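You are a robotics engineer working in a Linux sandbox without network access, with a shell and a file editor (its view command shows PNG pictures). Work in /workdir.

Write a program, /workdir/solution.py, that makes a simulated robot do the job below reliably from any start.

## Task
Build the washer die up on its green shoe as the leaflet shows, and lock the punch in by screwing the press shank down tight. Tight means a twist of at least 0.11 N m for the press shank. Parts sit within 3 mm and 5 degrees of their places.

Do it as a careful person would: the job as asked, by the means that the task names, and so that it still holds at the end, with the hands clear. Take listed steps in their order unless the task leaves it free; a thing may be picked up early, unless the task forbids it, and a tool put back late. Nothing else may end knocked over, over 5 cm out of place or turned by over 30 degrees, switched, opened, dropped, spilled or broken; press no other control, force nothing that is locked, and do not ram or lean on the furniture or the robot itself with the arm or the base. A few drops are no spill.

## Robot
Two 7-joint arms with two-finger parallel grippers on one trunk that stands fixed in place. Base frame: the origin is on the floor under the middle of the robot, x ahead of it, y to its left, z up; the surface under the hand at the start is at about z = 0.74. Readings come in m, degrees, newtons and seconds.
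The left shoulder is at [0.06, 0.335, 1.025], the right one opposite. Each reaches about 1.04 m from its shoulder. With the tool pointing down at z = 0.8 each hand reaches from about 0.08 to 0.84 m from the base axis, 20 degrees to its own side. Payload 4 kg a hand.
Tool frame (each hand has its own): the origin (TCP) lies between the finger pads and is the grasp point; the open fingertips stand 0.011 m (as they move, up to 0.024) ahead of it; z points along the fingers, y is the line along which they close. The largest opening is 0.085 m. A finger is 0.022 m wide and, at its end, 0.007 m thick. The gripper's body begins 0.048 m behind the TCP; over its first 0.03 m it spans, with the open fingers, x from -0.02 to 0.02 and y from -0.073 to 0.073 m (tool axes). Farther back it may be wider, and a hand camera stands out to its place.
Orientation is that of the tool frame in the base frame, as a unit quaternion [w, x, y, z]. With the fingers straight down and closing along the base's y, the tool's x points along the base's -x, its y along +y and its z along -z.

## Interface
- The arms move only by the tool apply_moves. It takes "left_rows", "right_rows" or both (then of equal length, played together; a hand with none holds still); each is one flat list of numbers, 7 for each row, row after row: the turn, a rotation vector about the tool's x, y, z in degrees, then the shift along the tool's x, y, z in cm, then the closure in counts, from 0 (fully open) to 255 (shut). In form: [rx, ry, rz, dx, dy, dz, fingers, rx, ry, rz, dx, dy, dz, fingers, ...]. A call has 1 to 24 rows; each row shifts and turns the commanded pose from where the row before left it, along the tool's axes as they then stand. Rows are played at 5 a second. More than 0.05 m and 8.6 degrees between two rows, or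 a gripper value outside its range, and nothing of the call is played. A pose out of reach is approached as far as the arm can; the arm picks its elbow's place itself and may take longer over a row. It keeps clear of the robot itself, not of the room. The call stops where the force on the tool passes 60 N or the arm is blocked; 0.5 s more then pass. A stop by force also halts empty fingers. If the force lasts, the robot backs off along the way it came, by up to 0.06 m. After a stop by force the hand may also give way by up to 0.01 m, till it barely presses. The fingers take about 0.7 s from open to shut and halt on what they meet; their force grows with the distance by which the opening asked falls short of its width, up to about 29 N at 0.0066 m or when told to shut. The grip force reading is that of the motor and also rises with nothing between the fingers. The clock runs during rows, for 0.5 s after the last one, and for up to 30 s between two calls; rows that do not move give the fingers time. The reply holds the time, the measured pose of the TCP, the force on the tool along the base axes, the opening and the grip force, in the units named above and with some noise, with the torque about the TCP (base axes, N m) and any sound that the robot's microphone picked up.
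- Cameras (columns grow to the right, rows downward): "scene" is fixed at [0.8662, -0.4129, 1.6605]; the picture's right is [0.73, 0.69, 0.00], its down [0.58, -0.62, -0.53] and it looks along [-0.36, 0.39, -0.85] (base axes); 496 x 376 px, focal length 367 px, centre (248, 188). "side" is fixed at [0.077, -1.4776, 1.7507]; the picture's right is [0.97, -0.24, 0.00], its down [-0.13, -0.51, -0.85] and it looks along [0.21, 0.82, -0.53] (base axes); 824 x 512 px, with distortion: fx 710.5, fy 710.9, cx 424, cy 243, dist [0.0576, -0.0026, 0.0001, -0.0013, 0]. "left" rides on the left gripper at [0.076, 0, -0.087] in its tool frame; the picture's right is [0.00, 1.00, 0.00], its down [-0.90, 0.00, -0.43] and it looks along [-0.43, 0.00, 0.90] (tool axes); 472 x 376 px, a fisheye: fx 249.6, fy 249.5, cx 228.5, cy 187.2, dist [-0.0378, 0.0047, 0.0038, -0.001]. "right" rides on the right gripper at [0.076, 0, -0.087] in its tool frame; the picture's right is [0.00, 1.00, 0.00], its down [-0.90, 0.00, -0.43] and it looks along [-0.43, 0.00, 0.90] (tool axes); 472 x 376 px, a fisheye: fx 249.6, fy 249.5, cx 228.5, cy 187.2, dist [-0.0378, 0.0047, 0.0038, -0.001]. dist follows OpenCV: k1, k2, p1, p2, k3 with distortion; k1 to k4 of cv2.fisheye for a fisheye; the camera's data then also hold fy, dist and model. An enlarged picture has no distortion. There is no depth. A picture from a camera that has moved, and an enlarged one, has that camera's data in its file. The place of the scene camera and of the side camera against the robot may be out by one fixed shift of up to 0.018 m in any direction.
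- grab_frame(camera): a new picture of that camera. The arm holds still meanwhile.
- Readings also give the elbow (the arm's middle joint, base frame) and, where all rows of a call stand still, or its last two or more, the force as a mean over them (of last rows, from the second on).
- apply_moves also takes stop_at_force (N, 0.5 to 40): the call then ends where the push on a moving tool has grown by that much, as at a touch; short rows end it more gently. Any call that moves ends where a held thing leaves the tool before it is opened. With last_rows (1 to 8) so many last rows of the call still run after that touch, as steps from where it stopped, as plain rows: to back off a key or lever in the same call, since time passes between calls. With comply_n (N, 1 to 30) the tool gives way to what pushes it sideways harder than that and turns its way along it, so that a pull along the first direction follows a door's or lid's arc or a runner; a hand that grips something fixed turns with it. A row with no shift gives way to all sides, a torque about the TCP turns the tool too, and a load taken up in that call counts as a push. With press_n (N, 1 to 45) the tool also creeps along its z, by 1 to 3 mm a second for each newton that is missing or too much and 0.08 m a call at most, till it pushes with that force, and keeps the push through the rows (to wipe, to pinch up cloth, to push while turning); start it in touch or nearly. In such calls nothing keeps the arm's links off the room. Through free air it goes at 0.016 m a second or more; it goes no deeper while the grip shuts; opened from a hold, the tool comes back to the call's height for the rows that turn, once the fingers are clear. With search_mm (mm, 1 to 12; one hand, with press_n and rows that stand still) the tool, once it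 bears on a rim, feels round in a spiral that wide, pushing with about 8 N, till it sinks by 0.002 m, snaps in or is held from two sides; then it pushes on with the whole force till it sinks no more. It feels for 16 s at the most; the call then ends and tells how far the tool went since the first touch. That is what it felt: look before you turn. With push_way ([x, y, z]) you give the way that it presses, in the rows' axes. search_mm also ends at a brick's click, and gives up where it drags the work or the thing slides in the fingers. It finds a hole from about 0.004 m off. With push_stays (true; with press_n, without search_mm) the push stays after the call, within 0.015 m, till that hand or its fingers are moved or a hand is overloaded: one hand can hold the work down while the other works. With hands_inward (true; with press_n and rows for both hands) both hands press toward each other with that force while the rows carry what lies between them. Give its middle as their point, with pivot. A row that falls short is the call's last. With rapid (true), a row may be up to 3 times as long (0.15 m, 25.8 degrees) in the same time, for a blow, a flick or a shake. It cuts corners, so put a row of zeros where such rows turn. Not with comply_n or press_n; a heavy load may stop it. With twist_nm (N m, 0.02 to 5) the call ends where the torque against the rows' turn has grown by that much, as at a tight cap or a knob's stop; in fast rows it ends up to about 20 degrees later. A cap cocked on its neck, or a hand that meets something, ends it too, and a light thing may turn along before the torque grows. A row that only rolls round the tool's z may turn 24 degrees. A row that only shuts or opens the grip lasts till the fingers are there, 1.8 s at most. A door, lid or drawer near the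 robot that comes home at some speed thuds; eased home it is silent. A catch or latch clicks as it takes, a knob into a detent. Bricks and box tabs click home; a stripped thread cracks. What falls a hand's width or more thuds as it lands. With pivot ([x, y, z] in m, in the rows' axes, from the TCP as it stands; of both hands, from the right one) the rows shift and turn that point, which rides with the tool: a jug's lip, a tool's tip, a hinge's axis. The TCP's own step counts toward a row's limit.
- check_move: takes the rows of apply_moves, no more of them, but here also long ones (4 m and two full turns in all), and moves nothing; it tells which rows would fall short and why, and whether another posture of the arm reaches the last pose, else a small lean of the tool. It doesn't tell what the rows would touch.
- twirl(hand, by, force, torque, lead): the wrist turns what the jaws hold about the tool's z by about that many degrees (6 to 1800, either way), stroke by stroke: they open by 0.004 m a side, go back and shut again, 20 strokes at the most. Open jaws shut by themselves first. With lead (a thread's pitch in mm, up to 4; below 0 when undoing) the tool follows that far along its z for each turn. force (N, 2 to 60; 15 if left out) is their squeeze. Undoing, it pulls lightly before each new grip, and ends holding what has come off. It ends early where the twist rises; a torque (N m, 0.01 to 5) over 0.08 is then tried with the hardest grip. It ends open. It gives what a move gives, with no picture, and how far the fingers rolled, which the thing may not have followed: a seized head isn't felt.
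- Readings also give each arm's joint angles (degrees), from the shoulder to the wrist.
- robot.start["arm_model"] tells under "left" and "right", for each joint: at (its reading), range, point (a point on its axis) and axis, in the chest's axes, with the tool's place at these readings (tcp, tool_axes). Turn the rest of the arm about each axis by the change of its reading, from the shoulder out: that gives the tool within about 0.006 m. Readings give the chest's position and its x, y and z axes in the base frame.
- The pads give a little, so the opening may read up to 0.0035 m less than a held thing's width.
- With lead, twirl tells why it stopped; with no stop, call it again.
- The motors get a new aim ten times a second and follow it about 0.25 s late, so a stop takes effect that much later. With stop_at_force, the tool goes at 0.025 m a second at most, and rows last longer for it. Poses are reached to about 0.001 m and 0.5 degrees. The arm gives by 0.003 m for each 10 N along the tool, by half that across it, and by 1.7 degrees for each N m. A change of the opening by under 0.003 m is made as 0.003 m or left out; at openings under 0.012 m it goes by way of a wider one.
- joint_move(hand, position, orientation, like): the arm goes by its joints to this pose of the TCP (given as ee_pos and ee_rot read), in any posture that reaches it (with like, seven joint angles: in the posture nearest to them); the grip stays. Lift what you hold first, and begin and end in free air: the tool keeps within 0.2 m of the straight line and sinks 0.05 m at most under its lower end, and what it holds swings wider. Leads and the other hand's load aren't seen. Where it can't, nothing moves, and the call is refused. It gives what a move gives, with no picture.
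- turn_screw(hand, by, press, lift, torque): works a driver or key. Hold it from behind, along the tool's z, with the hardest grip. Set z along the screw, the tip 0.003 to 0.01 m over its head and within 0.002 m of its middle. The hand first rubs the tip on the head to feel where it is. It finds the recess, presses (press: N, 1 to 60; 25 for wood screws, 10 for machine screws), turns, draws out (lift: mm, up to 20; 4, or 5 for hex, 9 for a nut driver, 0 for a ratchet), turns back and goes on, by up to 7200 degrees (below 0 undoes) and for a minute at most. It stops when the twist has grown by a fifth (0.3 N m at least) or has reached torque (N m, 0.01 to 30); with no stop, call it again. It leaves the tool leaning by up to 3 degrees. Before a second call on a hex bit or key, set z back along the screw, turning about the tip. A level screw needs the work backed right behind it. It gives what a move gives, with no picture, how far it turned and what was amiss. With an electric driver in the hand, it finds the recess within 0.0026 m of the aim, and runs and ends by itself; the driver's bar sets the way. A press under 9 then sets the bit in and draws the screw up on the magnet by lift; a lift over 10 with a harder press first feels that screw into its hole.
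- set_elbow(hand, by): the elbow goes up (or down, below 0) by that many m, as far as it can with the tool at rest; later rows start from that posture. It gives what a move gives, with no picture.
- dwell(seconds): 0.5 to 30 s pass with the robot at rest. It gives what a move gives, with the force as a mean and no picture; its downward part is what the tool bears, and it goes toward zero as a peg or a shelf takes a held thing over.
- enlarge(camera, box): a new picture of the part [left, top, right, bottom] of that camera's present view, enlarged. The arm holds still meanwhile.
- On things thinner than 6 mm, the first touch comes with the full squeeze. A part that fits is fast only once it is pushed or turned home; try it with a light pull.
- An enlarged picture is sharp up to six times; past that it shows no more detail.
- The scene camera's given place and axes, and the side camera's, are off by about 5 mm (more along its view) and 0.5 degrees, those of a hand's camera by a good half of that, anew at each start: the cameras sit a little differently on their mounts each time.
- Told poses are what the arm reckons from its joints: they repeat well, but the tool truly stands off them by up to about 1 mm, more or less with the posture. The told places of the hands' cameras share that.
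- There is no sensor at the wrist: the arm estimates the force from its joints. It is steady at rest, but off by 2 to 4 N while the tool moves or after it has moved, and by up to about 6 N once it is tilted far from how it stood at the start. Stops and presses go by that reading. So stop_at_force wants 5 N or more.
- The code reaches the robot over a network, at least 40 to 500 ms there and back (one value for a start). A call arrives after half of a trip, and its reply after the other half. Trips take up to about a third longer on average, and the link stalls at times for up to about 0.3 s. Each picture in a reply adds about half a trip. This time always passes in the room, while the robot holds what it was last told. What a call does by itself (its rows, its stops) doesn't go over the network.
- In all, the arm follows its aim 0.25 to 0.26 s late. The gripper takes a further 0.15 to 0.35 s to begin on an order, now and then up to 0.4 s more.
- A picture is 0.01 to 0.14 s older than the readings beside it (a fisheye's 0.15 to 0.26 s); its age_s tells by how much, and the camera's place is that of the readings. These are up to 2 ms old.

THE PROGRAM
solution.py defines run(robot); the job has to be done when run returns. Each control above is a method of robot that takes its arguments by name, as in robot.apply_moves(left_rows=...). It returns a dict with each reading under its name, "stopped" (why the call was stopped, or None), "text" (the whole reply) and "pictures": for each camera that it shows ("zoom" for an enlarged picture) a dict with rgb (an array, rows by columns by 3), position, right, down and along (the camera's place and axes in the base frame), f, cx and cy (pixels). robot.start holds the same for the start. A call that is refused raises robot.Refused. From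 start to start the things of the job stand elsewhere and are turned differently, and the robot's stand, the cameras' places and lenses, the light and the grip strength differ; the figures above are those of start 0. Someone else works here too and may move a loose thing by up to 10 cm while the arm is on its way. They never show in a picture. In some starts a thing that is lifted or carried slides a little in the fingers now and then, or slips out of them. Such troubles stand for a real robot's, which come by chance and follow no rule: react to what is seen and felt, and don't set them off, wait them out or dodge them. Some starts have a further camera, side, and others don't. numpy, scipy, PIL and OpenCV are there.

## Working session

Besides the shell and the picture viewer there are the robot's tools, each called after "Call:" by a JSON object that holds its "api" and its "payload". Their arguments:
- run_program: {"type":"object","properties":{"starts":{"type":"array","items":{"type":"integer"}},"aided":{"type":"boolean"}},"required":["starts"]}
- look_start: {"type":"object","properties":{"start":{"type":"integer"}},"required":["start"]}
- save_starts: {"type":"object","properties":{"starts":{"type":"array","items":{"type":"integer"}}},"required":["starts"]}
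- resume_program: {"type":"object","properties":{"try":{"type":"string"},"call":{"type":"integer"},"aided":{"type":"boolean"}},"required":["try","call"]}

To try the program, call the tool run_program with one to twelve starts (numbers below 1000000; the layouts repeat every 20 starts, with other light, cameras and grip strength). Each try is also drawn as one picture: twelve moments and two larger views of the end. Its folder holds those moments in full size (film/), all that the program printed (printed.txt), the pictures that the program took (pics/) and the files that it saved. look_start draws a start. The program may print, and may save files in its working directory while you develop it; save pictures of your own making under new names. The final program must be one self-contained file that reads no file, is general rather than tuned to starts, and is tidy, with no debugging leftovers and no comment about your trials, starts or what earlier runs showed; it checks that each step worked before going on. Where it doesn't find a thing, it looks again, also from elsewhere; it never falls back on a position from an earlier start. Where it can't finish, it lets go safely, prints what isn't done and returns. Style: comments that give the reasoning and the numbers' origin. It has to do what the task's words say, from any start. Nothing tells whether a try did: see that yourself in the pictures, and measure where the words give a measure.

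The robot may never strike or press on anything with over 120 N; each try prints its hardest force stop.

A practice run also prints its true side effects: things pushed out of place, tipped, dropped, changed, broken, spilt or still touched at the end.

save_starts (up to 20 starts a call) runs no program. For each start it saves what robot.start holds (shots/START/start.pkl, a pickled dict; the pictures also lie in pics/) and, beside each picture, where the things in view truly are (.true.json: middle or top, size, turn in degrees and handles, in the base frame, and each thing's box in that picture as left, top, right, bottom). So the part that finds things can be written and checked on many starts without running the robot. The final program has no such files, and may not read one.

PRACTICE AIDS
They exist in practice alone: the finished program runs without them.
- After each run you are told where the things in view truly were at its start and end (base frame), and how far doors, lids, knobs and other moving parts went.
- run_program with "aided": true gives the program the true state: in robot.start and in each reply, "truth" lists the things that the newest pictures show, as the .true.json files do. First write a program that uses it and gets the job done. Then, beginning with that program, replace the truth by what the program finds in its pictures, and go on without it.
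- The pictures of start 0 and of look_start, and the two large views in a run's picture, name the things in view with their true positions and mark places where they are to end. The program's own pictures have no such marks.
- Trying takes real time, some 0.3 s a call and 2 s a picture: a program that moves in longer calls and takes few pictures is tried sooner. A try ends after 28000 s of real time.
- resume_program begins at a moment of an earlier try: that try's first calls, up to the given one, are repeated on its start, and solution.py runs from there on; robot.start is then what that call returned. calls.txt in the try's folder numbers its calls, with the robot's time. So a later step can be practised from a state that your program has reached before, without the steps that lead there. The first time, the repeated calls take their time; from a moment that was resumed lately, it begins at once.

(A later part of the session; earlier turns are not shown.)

View /workdir/v/a.png

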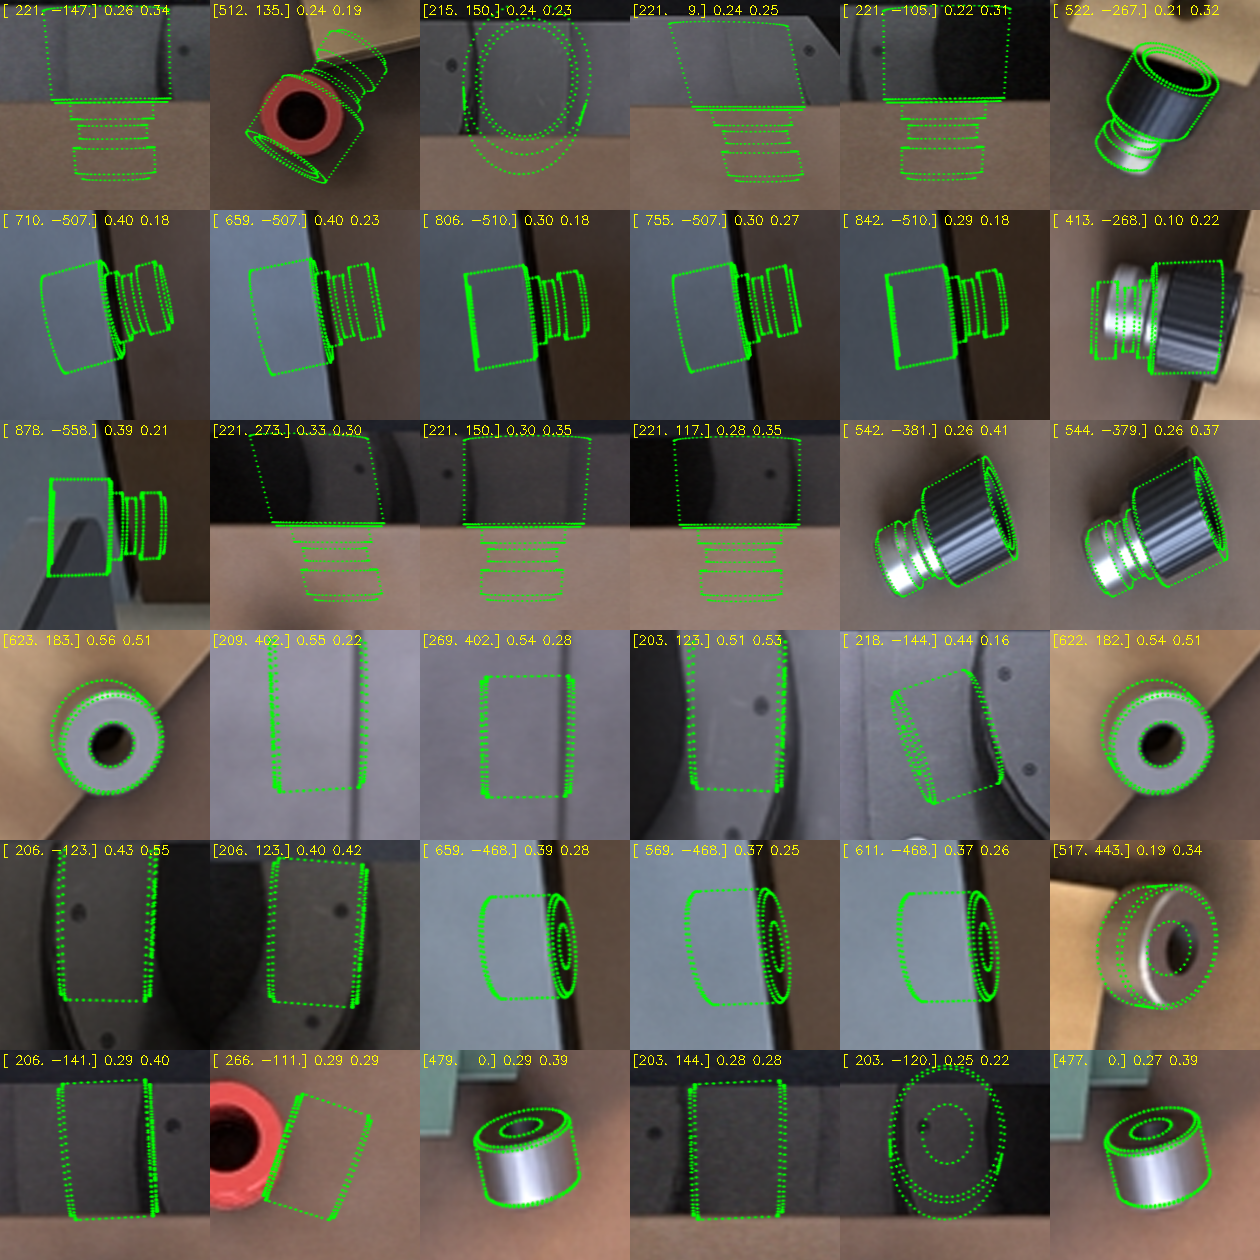

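```bash
cd /workdir && ls && wc -l src/*.py *.py && cat src/a_geom.py src/b_shapes.py
```

```text
build.py
cal.pkl
dev.py
exp.py
exp_phys.py
exp_phys2.py
exp_phys3.py
exp_phys4.py
explib.py
meas.py
mont.py
pics
runs
shots
showlog.py
solution.py
src
start0
t1.py
t2.py
t3.py
t4.py
t5.py
t6.py
t7.py
t8.py
v
   168 src/a_geom.py
    63 src/b_shapes.py
   120 src/c_view.py
   175 src/d_search.py
   133 src/e_arm.py
     4 build.py
    82 dev.py
    47 exp.py
    37 exp_phys.py
    59 exp_phys2.py
    67 exp_phys3.py
    61 exp_phys4.py
    51 explib.py
    29 meas.py
    13 mont.py
     9 showlog.py
   664 solution.py
    24 t1.py
    26 t2.py
    37 t3.py
    20 t4.py
     8 t5.py
    28 t6.py
    16 t7.py
    13 t8.py
  1954 total
import itertools

import cv2
import numpy as np
from scipy import fft
from scipy.spatial.transform import Rotation

# ---------------------------------------------------------------- geometry

EX, EY, EZ = np.eye(3)


def unit(v):
    return v / np.maximum(np.linalg.norm(v, axis=-1, keepdims=True), 1e-12)


def turn(axis, degrees):
    return Rotation.from_rotvec(np.radians(degrees) * unit(np.asarray(axis, float))).as_matrix()


def pose(R=np.eye(3), p=(0, 0, 0)):
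    T = np.eye(4)
    T[:3, :3], T[:3, 3] = R, p
    return T


def inverse(T):
    return pose(T[:3, :3].T, -T[:3, :3].T @ T[:3, 3])


def apply(T, points):
    return np.asarray(points, float) @ T[:3, :3].T + T[:3, 3]


def shifted(T, by):
    return pose(T[:3, :3], T[:3, 3] + by)


def nudged(T, step):
    """T moved by step[:3] and turned about its own origin by the rotation vector step[3:]."""
    return pose(Rotation.from_rotvec(step[3:]).as_matrix() @ T[:3, :3], T[:3, 3] + step[:3])


def angle(a, b):
    return np.degrees(np.arccos(np.clip(unit(a) @ unit(b), -1, 1)))


def swing(a, b):
    """The shortest rotation that takes the direction a to b."""
    axis = np.cross(a, b)
    if np.linalg.norm(axis) < 1e-9:
        axis = np.cross(a, EX if abs(a[0]) < 0.9 else EY)
    return turn(axis, angle(a, b))


def yaw_of(T):
    return np.degrees(np.arctan2(T[1, 0], T[0, 0]))


class Shape:
    """A rigid thing: the edges that a camera sees of it, and the solids that it fills.

    boxes:   (x0, x1, y0, y1, z0, z1); their edges are outlines, too
    profile: (radius, z) corners of a turned outline about the z axis, from the bottom up
    rims:    (x, y, z, radius, face z) further circles; a rim shows where its face does
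    lines:   further straight edges, as pairs of points
    bulk:    boxes that take up room but give no edges
    colour:  what the points of swatch (inside the thing) look like in a picture
    """

    def __init__(self, name, boxes=(), profile=(), rims=(), lines=(), bulk=(), step=1.5, colour=None, swatch=()):
        self.name, self.profile, self.step = name, np.array(profile, float).reshape(-1, 2), step
        self.colour, self.swatch = colour, np.array(swatch, float)
        self.boxes = np.array(list(boxes) + list(bulk), float).reshape(-1, 3, 2)
        self.barrels = [(*a, *b) for a, b in zip(profile, profile[1:]) if b[1] > a[1]]
        lines = list(lines)
        for box in self.boxes[:len(boxes)]:
            corners = list(itertools.product(*box))
            lines += [(a, b) for a, b in itertools.combinations(corners, 2)
                      if np.count_nonzero(np.subtract(a, b)) == 1]
        points, tangents, probes = [], [], []
        for a, b in np.array(lines, float).reshape(-1, 2, 3):
            n = max(1, round(np.linalg.norm(b - a) / step / 1.5))
            points.append(a + np.outer((np.arange(n) + 0.5) / n, b - a))
            tangents.append(np.tile(unit(b - a), (n, 1)))
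            probes.append(points[-1])
        for x, y, z, r, face in [(0, 0, z, r, z) for r, z in profile] + list(rims):
            t = np.linspace(0, 2 * np.pi, max(16, round(2 * np.pi * r / step)), endpoint=False)
            points.append(np.c_[x + r * np.cos(t), y + r * np.sin(t), np.full(len(t), z)])
            tangents.append(np.c_[-np.sin(t), np.cos(t), 0 * t])
            probes.append(points[-1] + (face - z) * EZ)
        self.points, self.tangents, self.probes = (np.vstack(v) for v in (points, tangents, probes))
        self.middle = (self.points.min(0) + self.points.max(0)) / 2
        self.radius = np.linalg.norm(self.points - self.middle, axis=1).max()
        self.height = self.points[:, 2].max()

    def hides(self, eye, points, margin=-0.15):
        """Which points lie behind this shape as seen from eye (all in the shape's frame)."""
        ray = points - eye
        ray[np.abs(ray) < 1e-9] = 1e-9
        hidden = np.zeros(len(points), bool)
        for box in self.boxes:
            t0, t1 = (box[:, 0] - margin - eye) / ray, (box[:, 1] + margin - eye) / ray
            enter, leave = np.minimum(t0, t1).max(1), np.maximum(t0, t1).min(1)
            hidden |= np.maximum(enter, 0) < np.minimum(leave, 1)
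        if self.barrels:
            r0, z0, r1, z1 = np.array(self.barrels).T[:, :, None]
            a, b = ray[:, 0] ** 2 + ray[:, 1] ** 2, ray[:, :2] @ eye[:2]
            root = np.sqrt(np.maximum(b * b - a * (eye[:2] @ eye[:2] - (np.minimum(r0, r1) + margin) ** 2), 0))
            t0, t1 = (z0 - margin - eye[2]) / ray[:, 2], (z1 + margin - eye[2]) / ray[:, 2]
            enter = np.maximum((-b - root) / a, np.minimum(t0, t1))
            leave = np.minimum((-b + root) / a, np.maximum(t0, t1))
            hidden |= (np.maximum(enter, 0) < np.minimum(leave, 1)).any(0)
        return hidden

    def outline(self, eye):
        """Points and tangents of the edges and silhouettes that show from eye."""
        points, tangents, probes = [self.points], [self.tangents], [self.probes]
        off, bearing = np.hypot(*eye[:2]), np.arctan2(eye[1], eye[0])
        for r0, z0, r1, z1 in self.barrels:
            if r0 == r1 and z1 - z0 > 3 and off > r0:
                z = np.arange(z0 + 1, z1 - 0.5, self.step)
                for t in bearing + np.arccos(r0 / off) * np.array([-1, 1]):
                    points.append(np.outer(z, EZ) + [r0 * np.cos(t), r0 * np.sin(t), 0])
                    tangents.append(np.tile(EZ, (len(z), 1)))
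                    probes.append(points[-1])
        shows = ~self.hides(eye, np.vstack(probes))
        return np.vstack(points)[shows], np.vstack(tangents)[shows]

    def distance(self, points):
        """Signed distance of points (in the shape's frame) from its solids."""
        overs = [np.abs(points - box.mean(1)) - (box[:, 1] - box[:, 0]) / 2 for box in self.boxes]
        off = np.hypot(points[..., 0], points[..., 1])
        overs += [np.stack([off - max(r0, r1), np.abs(points[..., 2] - (z0 + z1) / 2) - (z1 - z0) / 2], -1)
                  for r0, z0, r1, z1 in self.barrels]
        return np.min([np.linalg.norm(np.maximum(o, 0), axis=-1) + np.minimum(o.max(-1), 0) for o in overs], 0)


class Thing:
    """A shape at a pose in the base frame."""

    def __init__(self, shape, T, score=1.0):
        self.shape, self.T, self.score = shape, T, score

    @property
    def centre(self):
        return apply(self.T, self.shape.middle)

    @property
    def axis(self):
        return self.T[:3, 2]

    def points(self):
        return apply(self.T, self.shape.points)

    def distance(self, points):
        return self.shape.distance(apply(inverse(self.T), points))

    def differs(self, other):
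        """Roughly how far this thing's outline lies from that of another of its kind, in mm."""
        mine, theirs = (t.points()[::len(t.shape.points) // 60 + 1] for t in (self, other))
        return np.linalg.norm(mine[:, None] - theirs, axis=2).min(1).max()

    def hides(self, eye, points, margin):
        back = inverse(self.T)
        return self.shape.hides(apply(back, eye), apply(back, points), margin)


# ---------------------------------------------------------------- the things of the job
# Sizes in mm, measured in close-up pictures. Origins lie in the middle of the underside.

TABLE_Z = 740.0
PILLAR_X = 46.0         # pillar holes, either side of the die's middle
SHOE_TOP = 26.0


def bore(x, y, z, radius, chamfer):
    """The two rims of a chamfered hole in a face that looks up."""
    return [(x, y, z, radius + chamfer, z), (x, y, z - chamfer, radius, z)]


def circle(radius, z, n=8):
    t = np.arange(n) * 2 * np.pi / n
    return np.c_[radius * np.cos(t), radius * np.sin(t), np.full(n, float(z))]


def lattice(xs, ys, zs):
    return np.array(list(itertools.product(xs, ys, zs)), float)


SHOE = Shape("shoe", boxes=[(-72, 72, -42, 42, 0, SHOE_TOP), (-95.7, 95.7, -29.7, 29.7, 0, 10)],
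             rims=bore(0, 0, SHOE_TOP, 15.25, 1.25) + bore(-PILLAR_X, 0, SHOE_TOP, 8.1, 1.3)
             + bore(PILLAR_X, 0, SHOE_TOP, 8.1, 1.3),
             bulk=[(76, 92, -8, 8, 10, 17), (-92, -76, -8, 8, 10, 17)],      # the bolts that fix it
             step=2, colour="green", swatch=lattice((-55, -20, 20, 55), (-28, 28), [SHOE_TOP]))
RING = Shape("die ring", profile=[(14, 0), (15, 1), (15, 19), (14, 20)],
             rims=[(0, 0, 0, 6.5, 0), (0, 0, 20, 6.5, 20)], colour="steel", swatch=circle(10, 10))
PILLAR = Shape("guide pillar", profile=[(6.5, 0), (8, 1.5), (8, 100.5), (6.5, 102)],
               colour="steel", swatch=lattice([0], [0], (4, 25, 77, 98)))
STRIPPER = Shape("stripper plate", boxes=[(-63.7, 63.7, -19.8, 19.8, 0, 10)],
                 rims=bore(0, 0, 10, 6.8, 1.3) + bore(-PILLAR_X, 0, 10, 8.4, 1.3) + bore(PILLAR_X, 0, 10, 8.4, 1.3),
                 colour="black", swatch=lattice((-55, -22, 22, 55), (-13, 13), [9]))
SPRING = Shape("die spring", profile=[(14.7, 0), (14.7, 32)], rims=[(0, 0, 0, 8.9, 0), (0, 0, 32, 8.9, 32)],
               colour="red", swatch=circle(11.5, 16))
PLATE = Shape("punch plate", boxes=[(-66, 66, -21.9, 21.9, 0, 12)], profile=[(12, 12), (12, 20.5), (10.6, 22)],
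              rims=bore(0, 0, 22, 6.6, 1.25) + [(x, 0, z, 8.5, z) for x in (-PILLAR_X, PILLAR_X) for z in (0, 12)],
              colour="blue", swatch=lattice((-58, -28, 28, 58), (-15, 15), [11]))
PUNCH = Shape("piercing punch", profile=[(5.6, 0), (6.35, 0.8), (6.35, 58.7), (9, 58.7), (9, 67.6), (7.6, 69)],
              colour="steel", swatch=lattice([0], [0], (30, 55, 62, 67)))
SHANK = Shape("press shank", profile=[(17.8, 0), (17.8, 25), (16.8, 26), (12.5, 26), (12.5, 31), (10.4, 33),
                                      (10.4, 37), (12.5, 40), (12.5, 48), (10.5, 50)],
              rims=[(0, 0, 0, 14.2, 0), (0, 0, 1.2, 13, 0)], colour="black", swatch=circle(14, 12))
PILLAR_HOLDER = Shape("pillar holder", boxes=[(-66, 66, -92, 92, 0, 14), (-66, 66, 40, 92, 14, 40)],
                      rims=[(x, 66, 40, 9.3, 40) for x in (-44, 44)], step=3,
                      colour="wood", swatch=lattice((-45, 0, 45), (-70, -20, 66), [14]))
PLATE_HOLDER = Shape("plate holder", boxes=[(-74, 74, -104, 104, 0, 14), (-74, 0, 52, 104, 14, 44),
                                            (-28, -20, -96, 42, 14, 23), (20, 28, -96, 42, 14, 23)],
                     rims=[(-37.5, 80, 44, 7.2, 44)], step=3,
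                     colour="wood", swatch=[(-55, 65, 44), (-15, 92, 44), (20, 90, 14), (55, 60, 14), (55, 92, 14)])
# The leaflet's board (z along it, its print facing -y) with its ruled lines and its plan of the die.
LEAFLET = Shape("leaflet", boxes=[(-210, 210, 0, 3, 0, 292)], bulk=[(-210, 210, 0, 85, 0, 200)],
                lines=[((-200, 0, z), (200, 0, z)) for z in (8, 100, 188)]
                + [((x, 0, z), (x, 0, 276)) for x, z in ((-200, 8), (-100, 100), (0, 8), (100, 100), (200, 8))]
                + [((40, 0, z), (157, 0, z)) for z in (13, 84)] + [((x, 0, 24), (x, 0, 73)) for x in (22, 176)],
                step=4, colour="green", swatch=lattice((60, 100, 140), [0], (21, 76)))
LEAFLET_LEAN = 25.0

# Ends alike: these parts fit either way up.
REVERSIBLE = (RING, PILLAR, SPRING, STRIPPER)
```

```bash
cd /workdir && cat src/c_view.py src/d_search.py
```

```text
# ---------------------------------------------------------------- pictures and pose fitting

class View:
    """An enlarged (pinhole) picture. mount is its camera's error, shared by all its pictures."""

    def __init__(self, picture, mount, screens=()):
        self.rgb, self.mount, self.screens = picture["rgb"], mount, list(screens)
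        axes = np.array([picture["right"], picture["down"], picture["along"]]).T
        self.told = pose(Rotation.from_matrix(axes).as_matrix(), 1000 * np.array(picture["position"]))
        # The centre is given in pixel-corner coordinates, arrays count from pixel middles.
        self.f, self.c = picture["f"], np.array([picture["cx"], picture["cy"]]) - 0.5
        self.smooth = cv2.GaussianBlur(self.rgb.astype(np.float32), (0, 0), 1.0)

    @property
    def T(self):
        return self.told @ nudged(np.eye(4), self.mount)

    def project(self, points):
        """Pixels and depths of points of the base frame."""
        v = apply(inverse(self.T), points)
        depth = np.maximum(v[..., 2], 1.0)
        return v[..., :2] / depth[..., None] * self.f + self.c, depth

    def inside(self, pixels, margin=2):
        return ((pixels > margin) & (pixels < np.array(self.rgb.shape[1::-1]) - 1 - margin)).all(-1)

    def sample(self, pixels):
        at = np.asarray(pixels, np.float32)
        grid = at.reshape(at.shape[0], -1, 2)
        return cv2.remap(self.smooth, grid, None, cv2.INTER_LINEAR,
                         borderMode=cv2.BORDER_REPLICATE).reshape(*at.shape[:-1], 3)

    def shows(self, points, others=()):
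        """Which points are in the picture and not behind the fingers or other things."""
        good = self.inside(self.project(points)[0])
        eye = self.T[:3, 3]
        for thing, margin in [(t, 1.0) for t in self.screens] + [(t, -0.7) for t in others]:
            good &= ~thing.hides(eye, points, margin)
        return good

    def outline(self, shape, T, others=()):
        points, tangents = shape.outline(apply(inverse(T), self.T[:3, 3]))
        points, tangents = apply(T, points), tangents @ T[:3, :3].T
        good = self.shows(points, others)
        return points[good], tangents[good]

    def find_edges(self, points, tangents, reach):
        """Looks across each outline point, reach mm either way, for the nearest clear edge.

        Gives the pixel normals, the offsets along them in pixels, the clarity (0 to 1) and the depths.
        """
        at, depth = self.project(points)
        along = unit(self.project(points + 0.1 * tangents)[0] - at)
        normal = along[:, ::-1] * [1, -1]
        span = max(1.6, reach * self.f / depth.mean())
        steps = np.arange(-np.ceil(span) - 2, np.ceil(span) + 3)
        line = at[:, None] + steps[:, None] * normal[:, None]
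        left, mid, right = (self.sample(line + s * along[:, None]) for s in (-1.5, 0, 1.5))
        mean = (left + mid + right) / 3
        across = ((mean[:, 2:] - mean[:, :-2]) ** 2).mean(2) / 4
        askew = ((right - left)[:, 1:-1] ** 2).mean(2) / 9
        slope = np.sqrt(np.maximum(across - 2 * askew, 0))
        before, here, after = slope[:, :-2], slope[:, 1:-1], slope[:, 2:]
        # Grain and the table's mottle make slopes of up to about 2 levels a pixel.
        clarity = here ** 2 / (here ** 2 + 2.5 ** 2) * ((here >= before) & (here > after))
        best = np.argmax(clarity * np.exp(-(steps[2:-2] / span) ** 2), 1)
        k = np.arange(len(at)), best
        bend = np.minimum(before[k] - 2 * here[k] + after[k], -1e-6)
        offset = steps[2:-2][best] + np.clip((before[k] - after[k]) / (2 * bend), -0.5, 0.5)
        return normal, offset, clarity[k], depth


def agreement(shape, T, views, others=()):
    """The share of the shape's outline that the pictures bear out, to 0.5 mm or 1.2 pixels."""
    marks = []
    for view in views:
        points, tangents = view.outline(shape, T, others)
        if len(points) > 5:
            _, offset, clarity, depth = view.find_edges(points, tangents, 0.7)
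            marks.append(clarity * np.exp(-(offset / np.maximum(1.2, 0.5 * view.f / depth)) ** 2))
    return np.concatenate(marks).mean() if marks else 0.0


def fit(shape, T, views, sigma, others=(), reaches=(3, 2, 1.4, 1, 0.7, 0.5), mount_sigma=None):
    """Moves the pose T till the shape's outline lies on the pictures' edges.

    sigma says how far T may be out: mm along and degrees about the base's x, y and z. With
    mount_sigma the camera's error is solved for as well (all views of one camera then).
    """
    to_middle = pose(p=shape.middle)
    T, moved = T @ to_middle, np.zeros(6)
    spread = np.r_[sigma, (1e-6,) * 6 if mount_sigma is None else mount_sigma] * np.tile([1, 1, 1] + [np.pi / 180] * 3, 2)
    for reach in np.repeat(reaches, 2):
        H = np.diag(spread ** -2.0)
        g = -H @ np.r_[moved, np.zeros(6) if mount_sigma is None else views[0].mount]
        for view in views:
            points, tangents = view.outline(shape, T @ inverse(to_middle), others)
            if len(points) < 6:
                continue
            normal, offset, clarity, depth = view.find_edges(points, tangents, reach)
            camera = view.T
            v = apply(inverse(camera), points)
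            # How far an edge moves along its normal, in mm at its depth, as its point moves.
            in_camera = np.c_[normal, -(normal * v[:, :2]).sum(1) / depth]
            in_base = in_camera @ camera[:3, :3].T
            J = np.c_[in_base, np.cross(points - T[:3, 3], in_base), -in_camera, -np.cross(v, in_camera)]
            pixel = depth / view.f
            error = offset * pixel
            # Neighbouring points err alike, so each counts for little: 0.3 mm and a pixel.
            weight = clarity / (1 + (error / np.maximum(0.5 * reach, 0.6 * pixel)) ** 2) ** 2 / (0.3 ** 2 + pixel ** 2)
            H += J.T @ (J * weight[:, None])
            g += J.T @ (weight * error)
        step = np.linalg.solve(H, g)
        T, moved = nudged(T, step[:6]), moved + step[:6]
        if mount_sigma is not None:
            views[0].mount += step[6:]
    T = T @ inverse(to_middle)
    return Thing(shape, T, agreement(shape, T, views, others))


# ---------------------------------------------------------------- finding things

def colour_mask(rgb, colour):
    """Where a picture may show that colour. The limits are wide, as the cameras' casts differ."""
    r, g, b = np.moveaxis(rgb + 4, -1, 0)
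    if colour == "red":
        return (r > 1.55 * g) & (r > 1.3 * b) & (b > 0.72 * g)
    if colour == "green":
        return (g > 1.04 * r) & (g > 0.92 * b)
    if colour == "blue":
        return (b > 1.3 * r) & (b > 1.12 * g)
    if colour == "wood":
        return (r > 1.04 * g) & (g > 1.07 * b) & (r < 1.55 * g)
    if colour == "black":
        return ((g < 125) & (b > 0.92 * r) & (g < 1.2 * r)) | (g < 40)
    return ~(colour_mask(rgb, "red") | colour_mask(rgb, "blue") & (r < 0.6 * b))


def colour_share(thing, views):
    points = apply(thing.T, thing.shape.swatch)
    seen = [view.sample(view.project(points)[0])[view.shows(points)] for view in views]
    seen = np.vstack(seen)
    return colour_mask(seen, thing.shape.colour).mean() if len(seen) else 0.0


class EdgeMap:
    """A picture's sharp edges, blurred to about grain mm, less those that known things account for."""

    def __init__(self, view, grain, colour, known):
        self.view, self.T = view, view.T
        self.scale = min(1.0, 1.5 * (self.T[2, 3] - TABLE_Z) / view.f / grain)
        small = cv2.resize(view.rgb, None, fx=self.scale, fy=self.scale, interpolation=cv2.INTER_AREA)
        small = small.astype(np.float32)
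        slopes = []
        for blur in (0.7, 2.2):
            soft = cv2.GaussianBlur(small, (0, 0), blur)
            slopes.append((cv2.Sobel(soft, -1, 1, 0) + 1j * cv2.Sobel(soft, -1, 0, 1)) / 8)
        fine, coarse = ((np.abs(s) ** 2).mean(2) for s in slopes)
        # Shadows and glare are as steep at the coarse scale as at the fine one; things' edges are not.
        strength = np.maximum(fine - 1.3 * coarse, 0) / (fine + 3.5 ** 2)
        # Squaring doubles the angle, so that an edge counts the same whichever side is the brighter.
        way = (slopes[0] ** 2).mean(2) / (fine + 1e-6) * strength
        free = np.ones(fine.shape, np.uint8)
        for thing in known + view.screens:
            self.blank(free, thing, known)
        field = cv2.GaussianBlur(np.dstack([way.real, way.imag]).astype(np.float32) * free[..., None], (0, 0), 0.9)
        self.field = np.dstack([1.8 * field, free.astype(np.float32)])
        gate = colour_mask(cv2.GaussianBlur(small, (0, 0), 0.7), colour)
        if colour in ("steel", "black"):
            # These have no colour of their own to go by, so an edge has to be within 8 mm as well.
            near = 2 * int(12 / grain) + 1
            gate &= cv2.dilate((np.linalg.norm(field, axis=2) > 0.2).astype(np.uint8), np.ones((near, near))) > 0
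        self.gate = np.dstack([gate & (free > 0), np.ones_like(free)]).astype(np.float32)

    def blank(self, free, thing, known):
        shape = thing.shape
        if shape in (SHOE, PILLAR_HOLDER, PLATE_HOLDER, STRIPPER, PLATE):    # something may lie on these
            points, _ = self.view.outline(shape, thing.T, [k for k in known if k is not thing])
            for pixel in self.pixels(points, np.zeros((1, 3)))[0] if len(points) else ():
                cv2.circle(free, np.round(pixel).astype(int), 2, 0, -1)
            return
        solids = [lattice(*box) for box in shape.boxes[:1 if shape is LEAFLET else None]]
        for corners in solids or [shape.points]:
            pixels = self.pixels(apply(thing.T, corners), np.zeros((1, 3)))[0]
            hull = cv2.convexHull(np.clip(pixels, -9999, 9999).round().astype(np.int32))
            cv2.fillConvexPoly(free, hull, 0)
            cv2.polylines(free, [hull], True, 0, 3)

    def pixels(self, points, shifts):
        """Where the points fall in this map, for each of the shifts."""
        v = (shifts @ self.T[:3, :3]).astype(np.float32).T[:, :, None] \
            + apply(inverse(self.T), points).astype(np.float32).T[:, None]
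        zoom = np.float32(self.view.f * self.scale) / np.maximum(v[2], 1)
        c = ((self.view.c + 0.5) * self.scale - 0.5).astype(np.float32)
        return np.dstack([v[0] * zoom + c[0], v[1] * zoom + c[1]])

    def colour_votes(self, points, shifts):
        return cv2.remap(self.gate, self.pixels(points, shifts), None, cv2.INTER_NEAREST).sum(1)

    def edge_votes(self, shape, T, shifts):
        """For each shift of the pose T: how much of the outline has an edge, and how much is in view."""
        points, tangents = shape.outline(apply(inverse(T), self.T[:3, 3]))
        pick = np.linspace(0, len(points) - 1, 80).astype(int)
        points, tangents = apply(T, points[pick]), tangents[pick] @ T[:3, :3].T
        along = unit(self.view.project(points + 0.1 * tangents)[0] - self.view.project(points)[0])
        wanted = -(along @ [1, 1j]) ** 2
        found = cv2.remap(self.field, self.pixels(points, shifts), None, cv2.INTER_LINEAR)
        return np.c_[found[..., 0] @ wanted.real + found[..., 1] @ wanted.imag, found[..., 2].sum(1)] / 80


def resting(shape, tilts, spacing, floors=(0,)):
    """Poses at x = y = 0 with the lowest point on each floor, some spacing mm apart at the shape's ends."""
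    round_, rests = not len(shape.boxes), []
    for tilt in tilts:
        lever = shape.radius * (abs(np.sin(np.radians(tilt))) if round_ else 1)
        span = 180 if shape in (SHOE, STRIPPER, PLATE) or (shape in REVERSIBLE and tilt == 90) else 360
        for yaw in np.linspace(0, span, max(1, int(np.radians(span) * lever / spacing)), endpoint=False):
            R = turn(EZ, yaw) @ turn(EY, tilt)
            middle = R @ shape.middle
            rests += [pose(R, [-middle[0], -middle[1], TABLE_Z + floor - (shape.points @ R[2]).min()])
                      for floor in floors]
    return rests


def ground(things, places):
    """How far over the table the flat tops of things stand at these places."""
    heights = np.zeros(len(places))
    for thing in things:
        if thing.axis[2] > 0.99:
            at = apply(inverse(thing.T), places)[:, :2]
            for box in thing.shape.boxes:
                over = ((at > box[:2, 0]) & (at < box[:2, 1])).all(1)
                heights = np.maximum(heights, over * (thing.T[2, 3] + box[2, 1] - TABLE_Z))
    return heights


def search(shape, rests, area, views, grain, known=(), supports=(), keep=5, apart=15):
    """The best matches of a shape, in any of the poses rests, within area (x0, x1, y0, y1).

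    Over supports the poses are raised to their tops. The matches' outlines lie apart mm apart at least.
    """
    maps = [EdgeMap(view, grain, shape.colour, list(known)) for view in views]
    height = np.mean([apply(T, shape.swatch)[:, 2].mean() for T in rests])
    # The outline is worked out once a tile, as it changes little within one.
    xs, ys = (np.arange(lo, hi + 1e-6, grain) for lo, hi in (area[:2], area[2:]))
    hits = []
    for tile_x, tile_y in itertools.product(*(np.array_split(v, -(-len(v) // 32)) for v in (xs, ys))):
        centre = np.array([tile_x.mean(), tile_y.mean(), 0])
        places = lattice(tile_x, tile_y, [0])
        shifts = places - centre + np.outer(ground(supports, places + TABLE_Z * EZ), EZ)
        glance = lattice(*[np.linspace(-1, 1, 3) * 0.6 * shape.radius] * 2, [height]) + centre
        votes = np.array([m.colour_votes(glance, shifts[::3]).sum(0) for m in maps])
        near = [maps[k] for k in np.argsort(-votes[:, 1])[:3] if votes[k, 1] > 0]
        if votes[:, 0].sum() < 3:
            continue
        for rest in rests:
            T = shifted(rest, centre)
            right, seen = sum(m.colour_votes(apply(T, shape.swatch), shifts) for m in near).T
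            likely = shifts[(right >= 0.55 * seen) & (seen >= 0.5 * len(shape.swatch))]
            if len(likely):
                edges, in_view = sum(m.edge_votes(shape, T, likely) for m in near).T
                marks = edges / (in_view + 0.4)         # a glimpse counts for less than a full view
                for _ in range(2):                      # two alike may share a tile
                    k = marks.argmax()
                    hits.append(Thing(shape, shifted(T, likely[k]), marks[k]))
                    marks[np.linalg.norm(likely - likely[k], axis=1) < 20] = -1
    best = []
    for hit in sorted(hits, key=lambda h: -h.score):
        if len(best) < keep and hit.score > 0 and all(hit.differs(other) > apart for other in best):
            best.append(hit)
    return best


def around(point, reach):
    return point[0] - reach, point[0] + reach, point[1] - reach, point[1] + reach


def calibrate(shoe, views):
    """Works out a hand camera's mount error from its pictures of the shoe; gives the shoe as it sees it."""
    mount = views[0].mount
    mount[:] = 0
    # Each picture alone puts the shoe somewhere; a shift of the camera has to account for the differences.
    rests = [pose(turn(EZ, by) @ shoe.T[:3, :3], TABLE_Z * EZ) for by in (-2, -1, 0, 1, 2)]
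    rows, seen = [np.c_[np.zeros((3, 2)), 0.2 * np.eye(3)]], [np.zeros(3)]
    for view in views:
        for hit in search(SHOE, rests, around(shoe.centre, 20), [view], 2, keep=1):
            ray = hit.centre - view.T[:3, 3]
            rows.append(np.c_[np.eye(2), -(np.eye(3) - np.outer(ray, EZ) / ray[2])[:2] @ view.T[:3, :3]])
            seen.append(hit.T[:2, 3] - shoe.T[:2, 3])
    solved = np.linalg.lstsq(np.vstack(rows), np.concatenate(seen), rcond=None)[0]
    mount[:3] = solved[2:]
    # The told mount is good to about 3 mm and 0.3 degrees, the told height of the hand to under 1 mm.
    start = pose(shoe.T[:3, :3], [*(shoe.T[:2, 3] + solved[:2]), TABLE_Z])
    return fit(SHOE, start, views, [10, 10, 0.7, 0.01, 0.01, 5], reaches=(4, 3, 2, 1.4, 1, 0.7, 0.5),
               mount_sigma=[2, 2, 3.5, 0.3, 0.3, 0.3])
```

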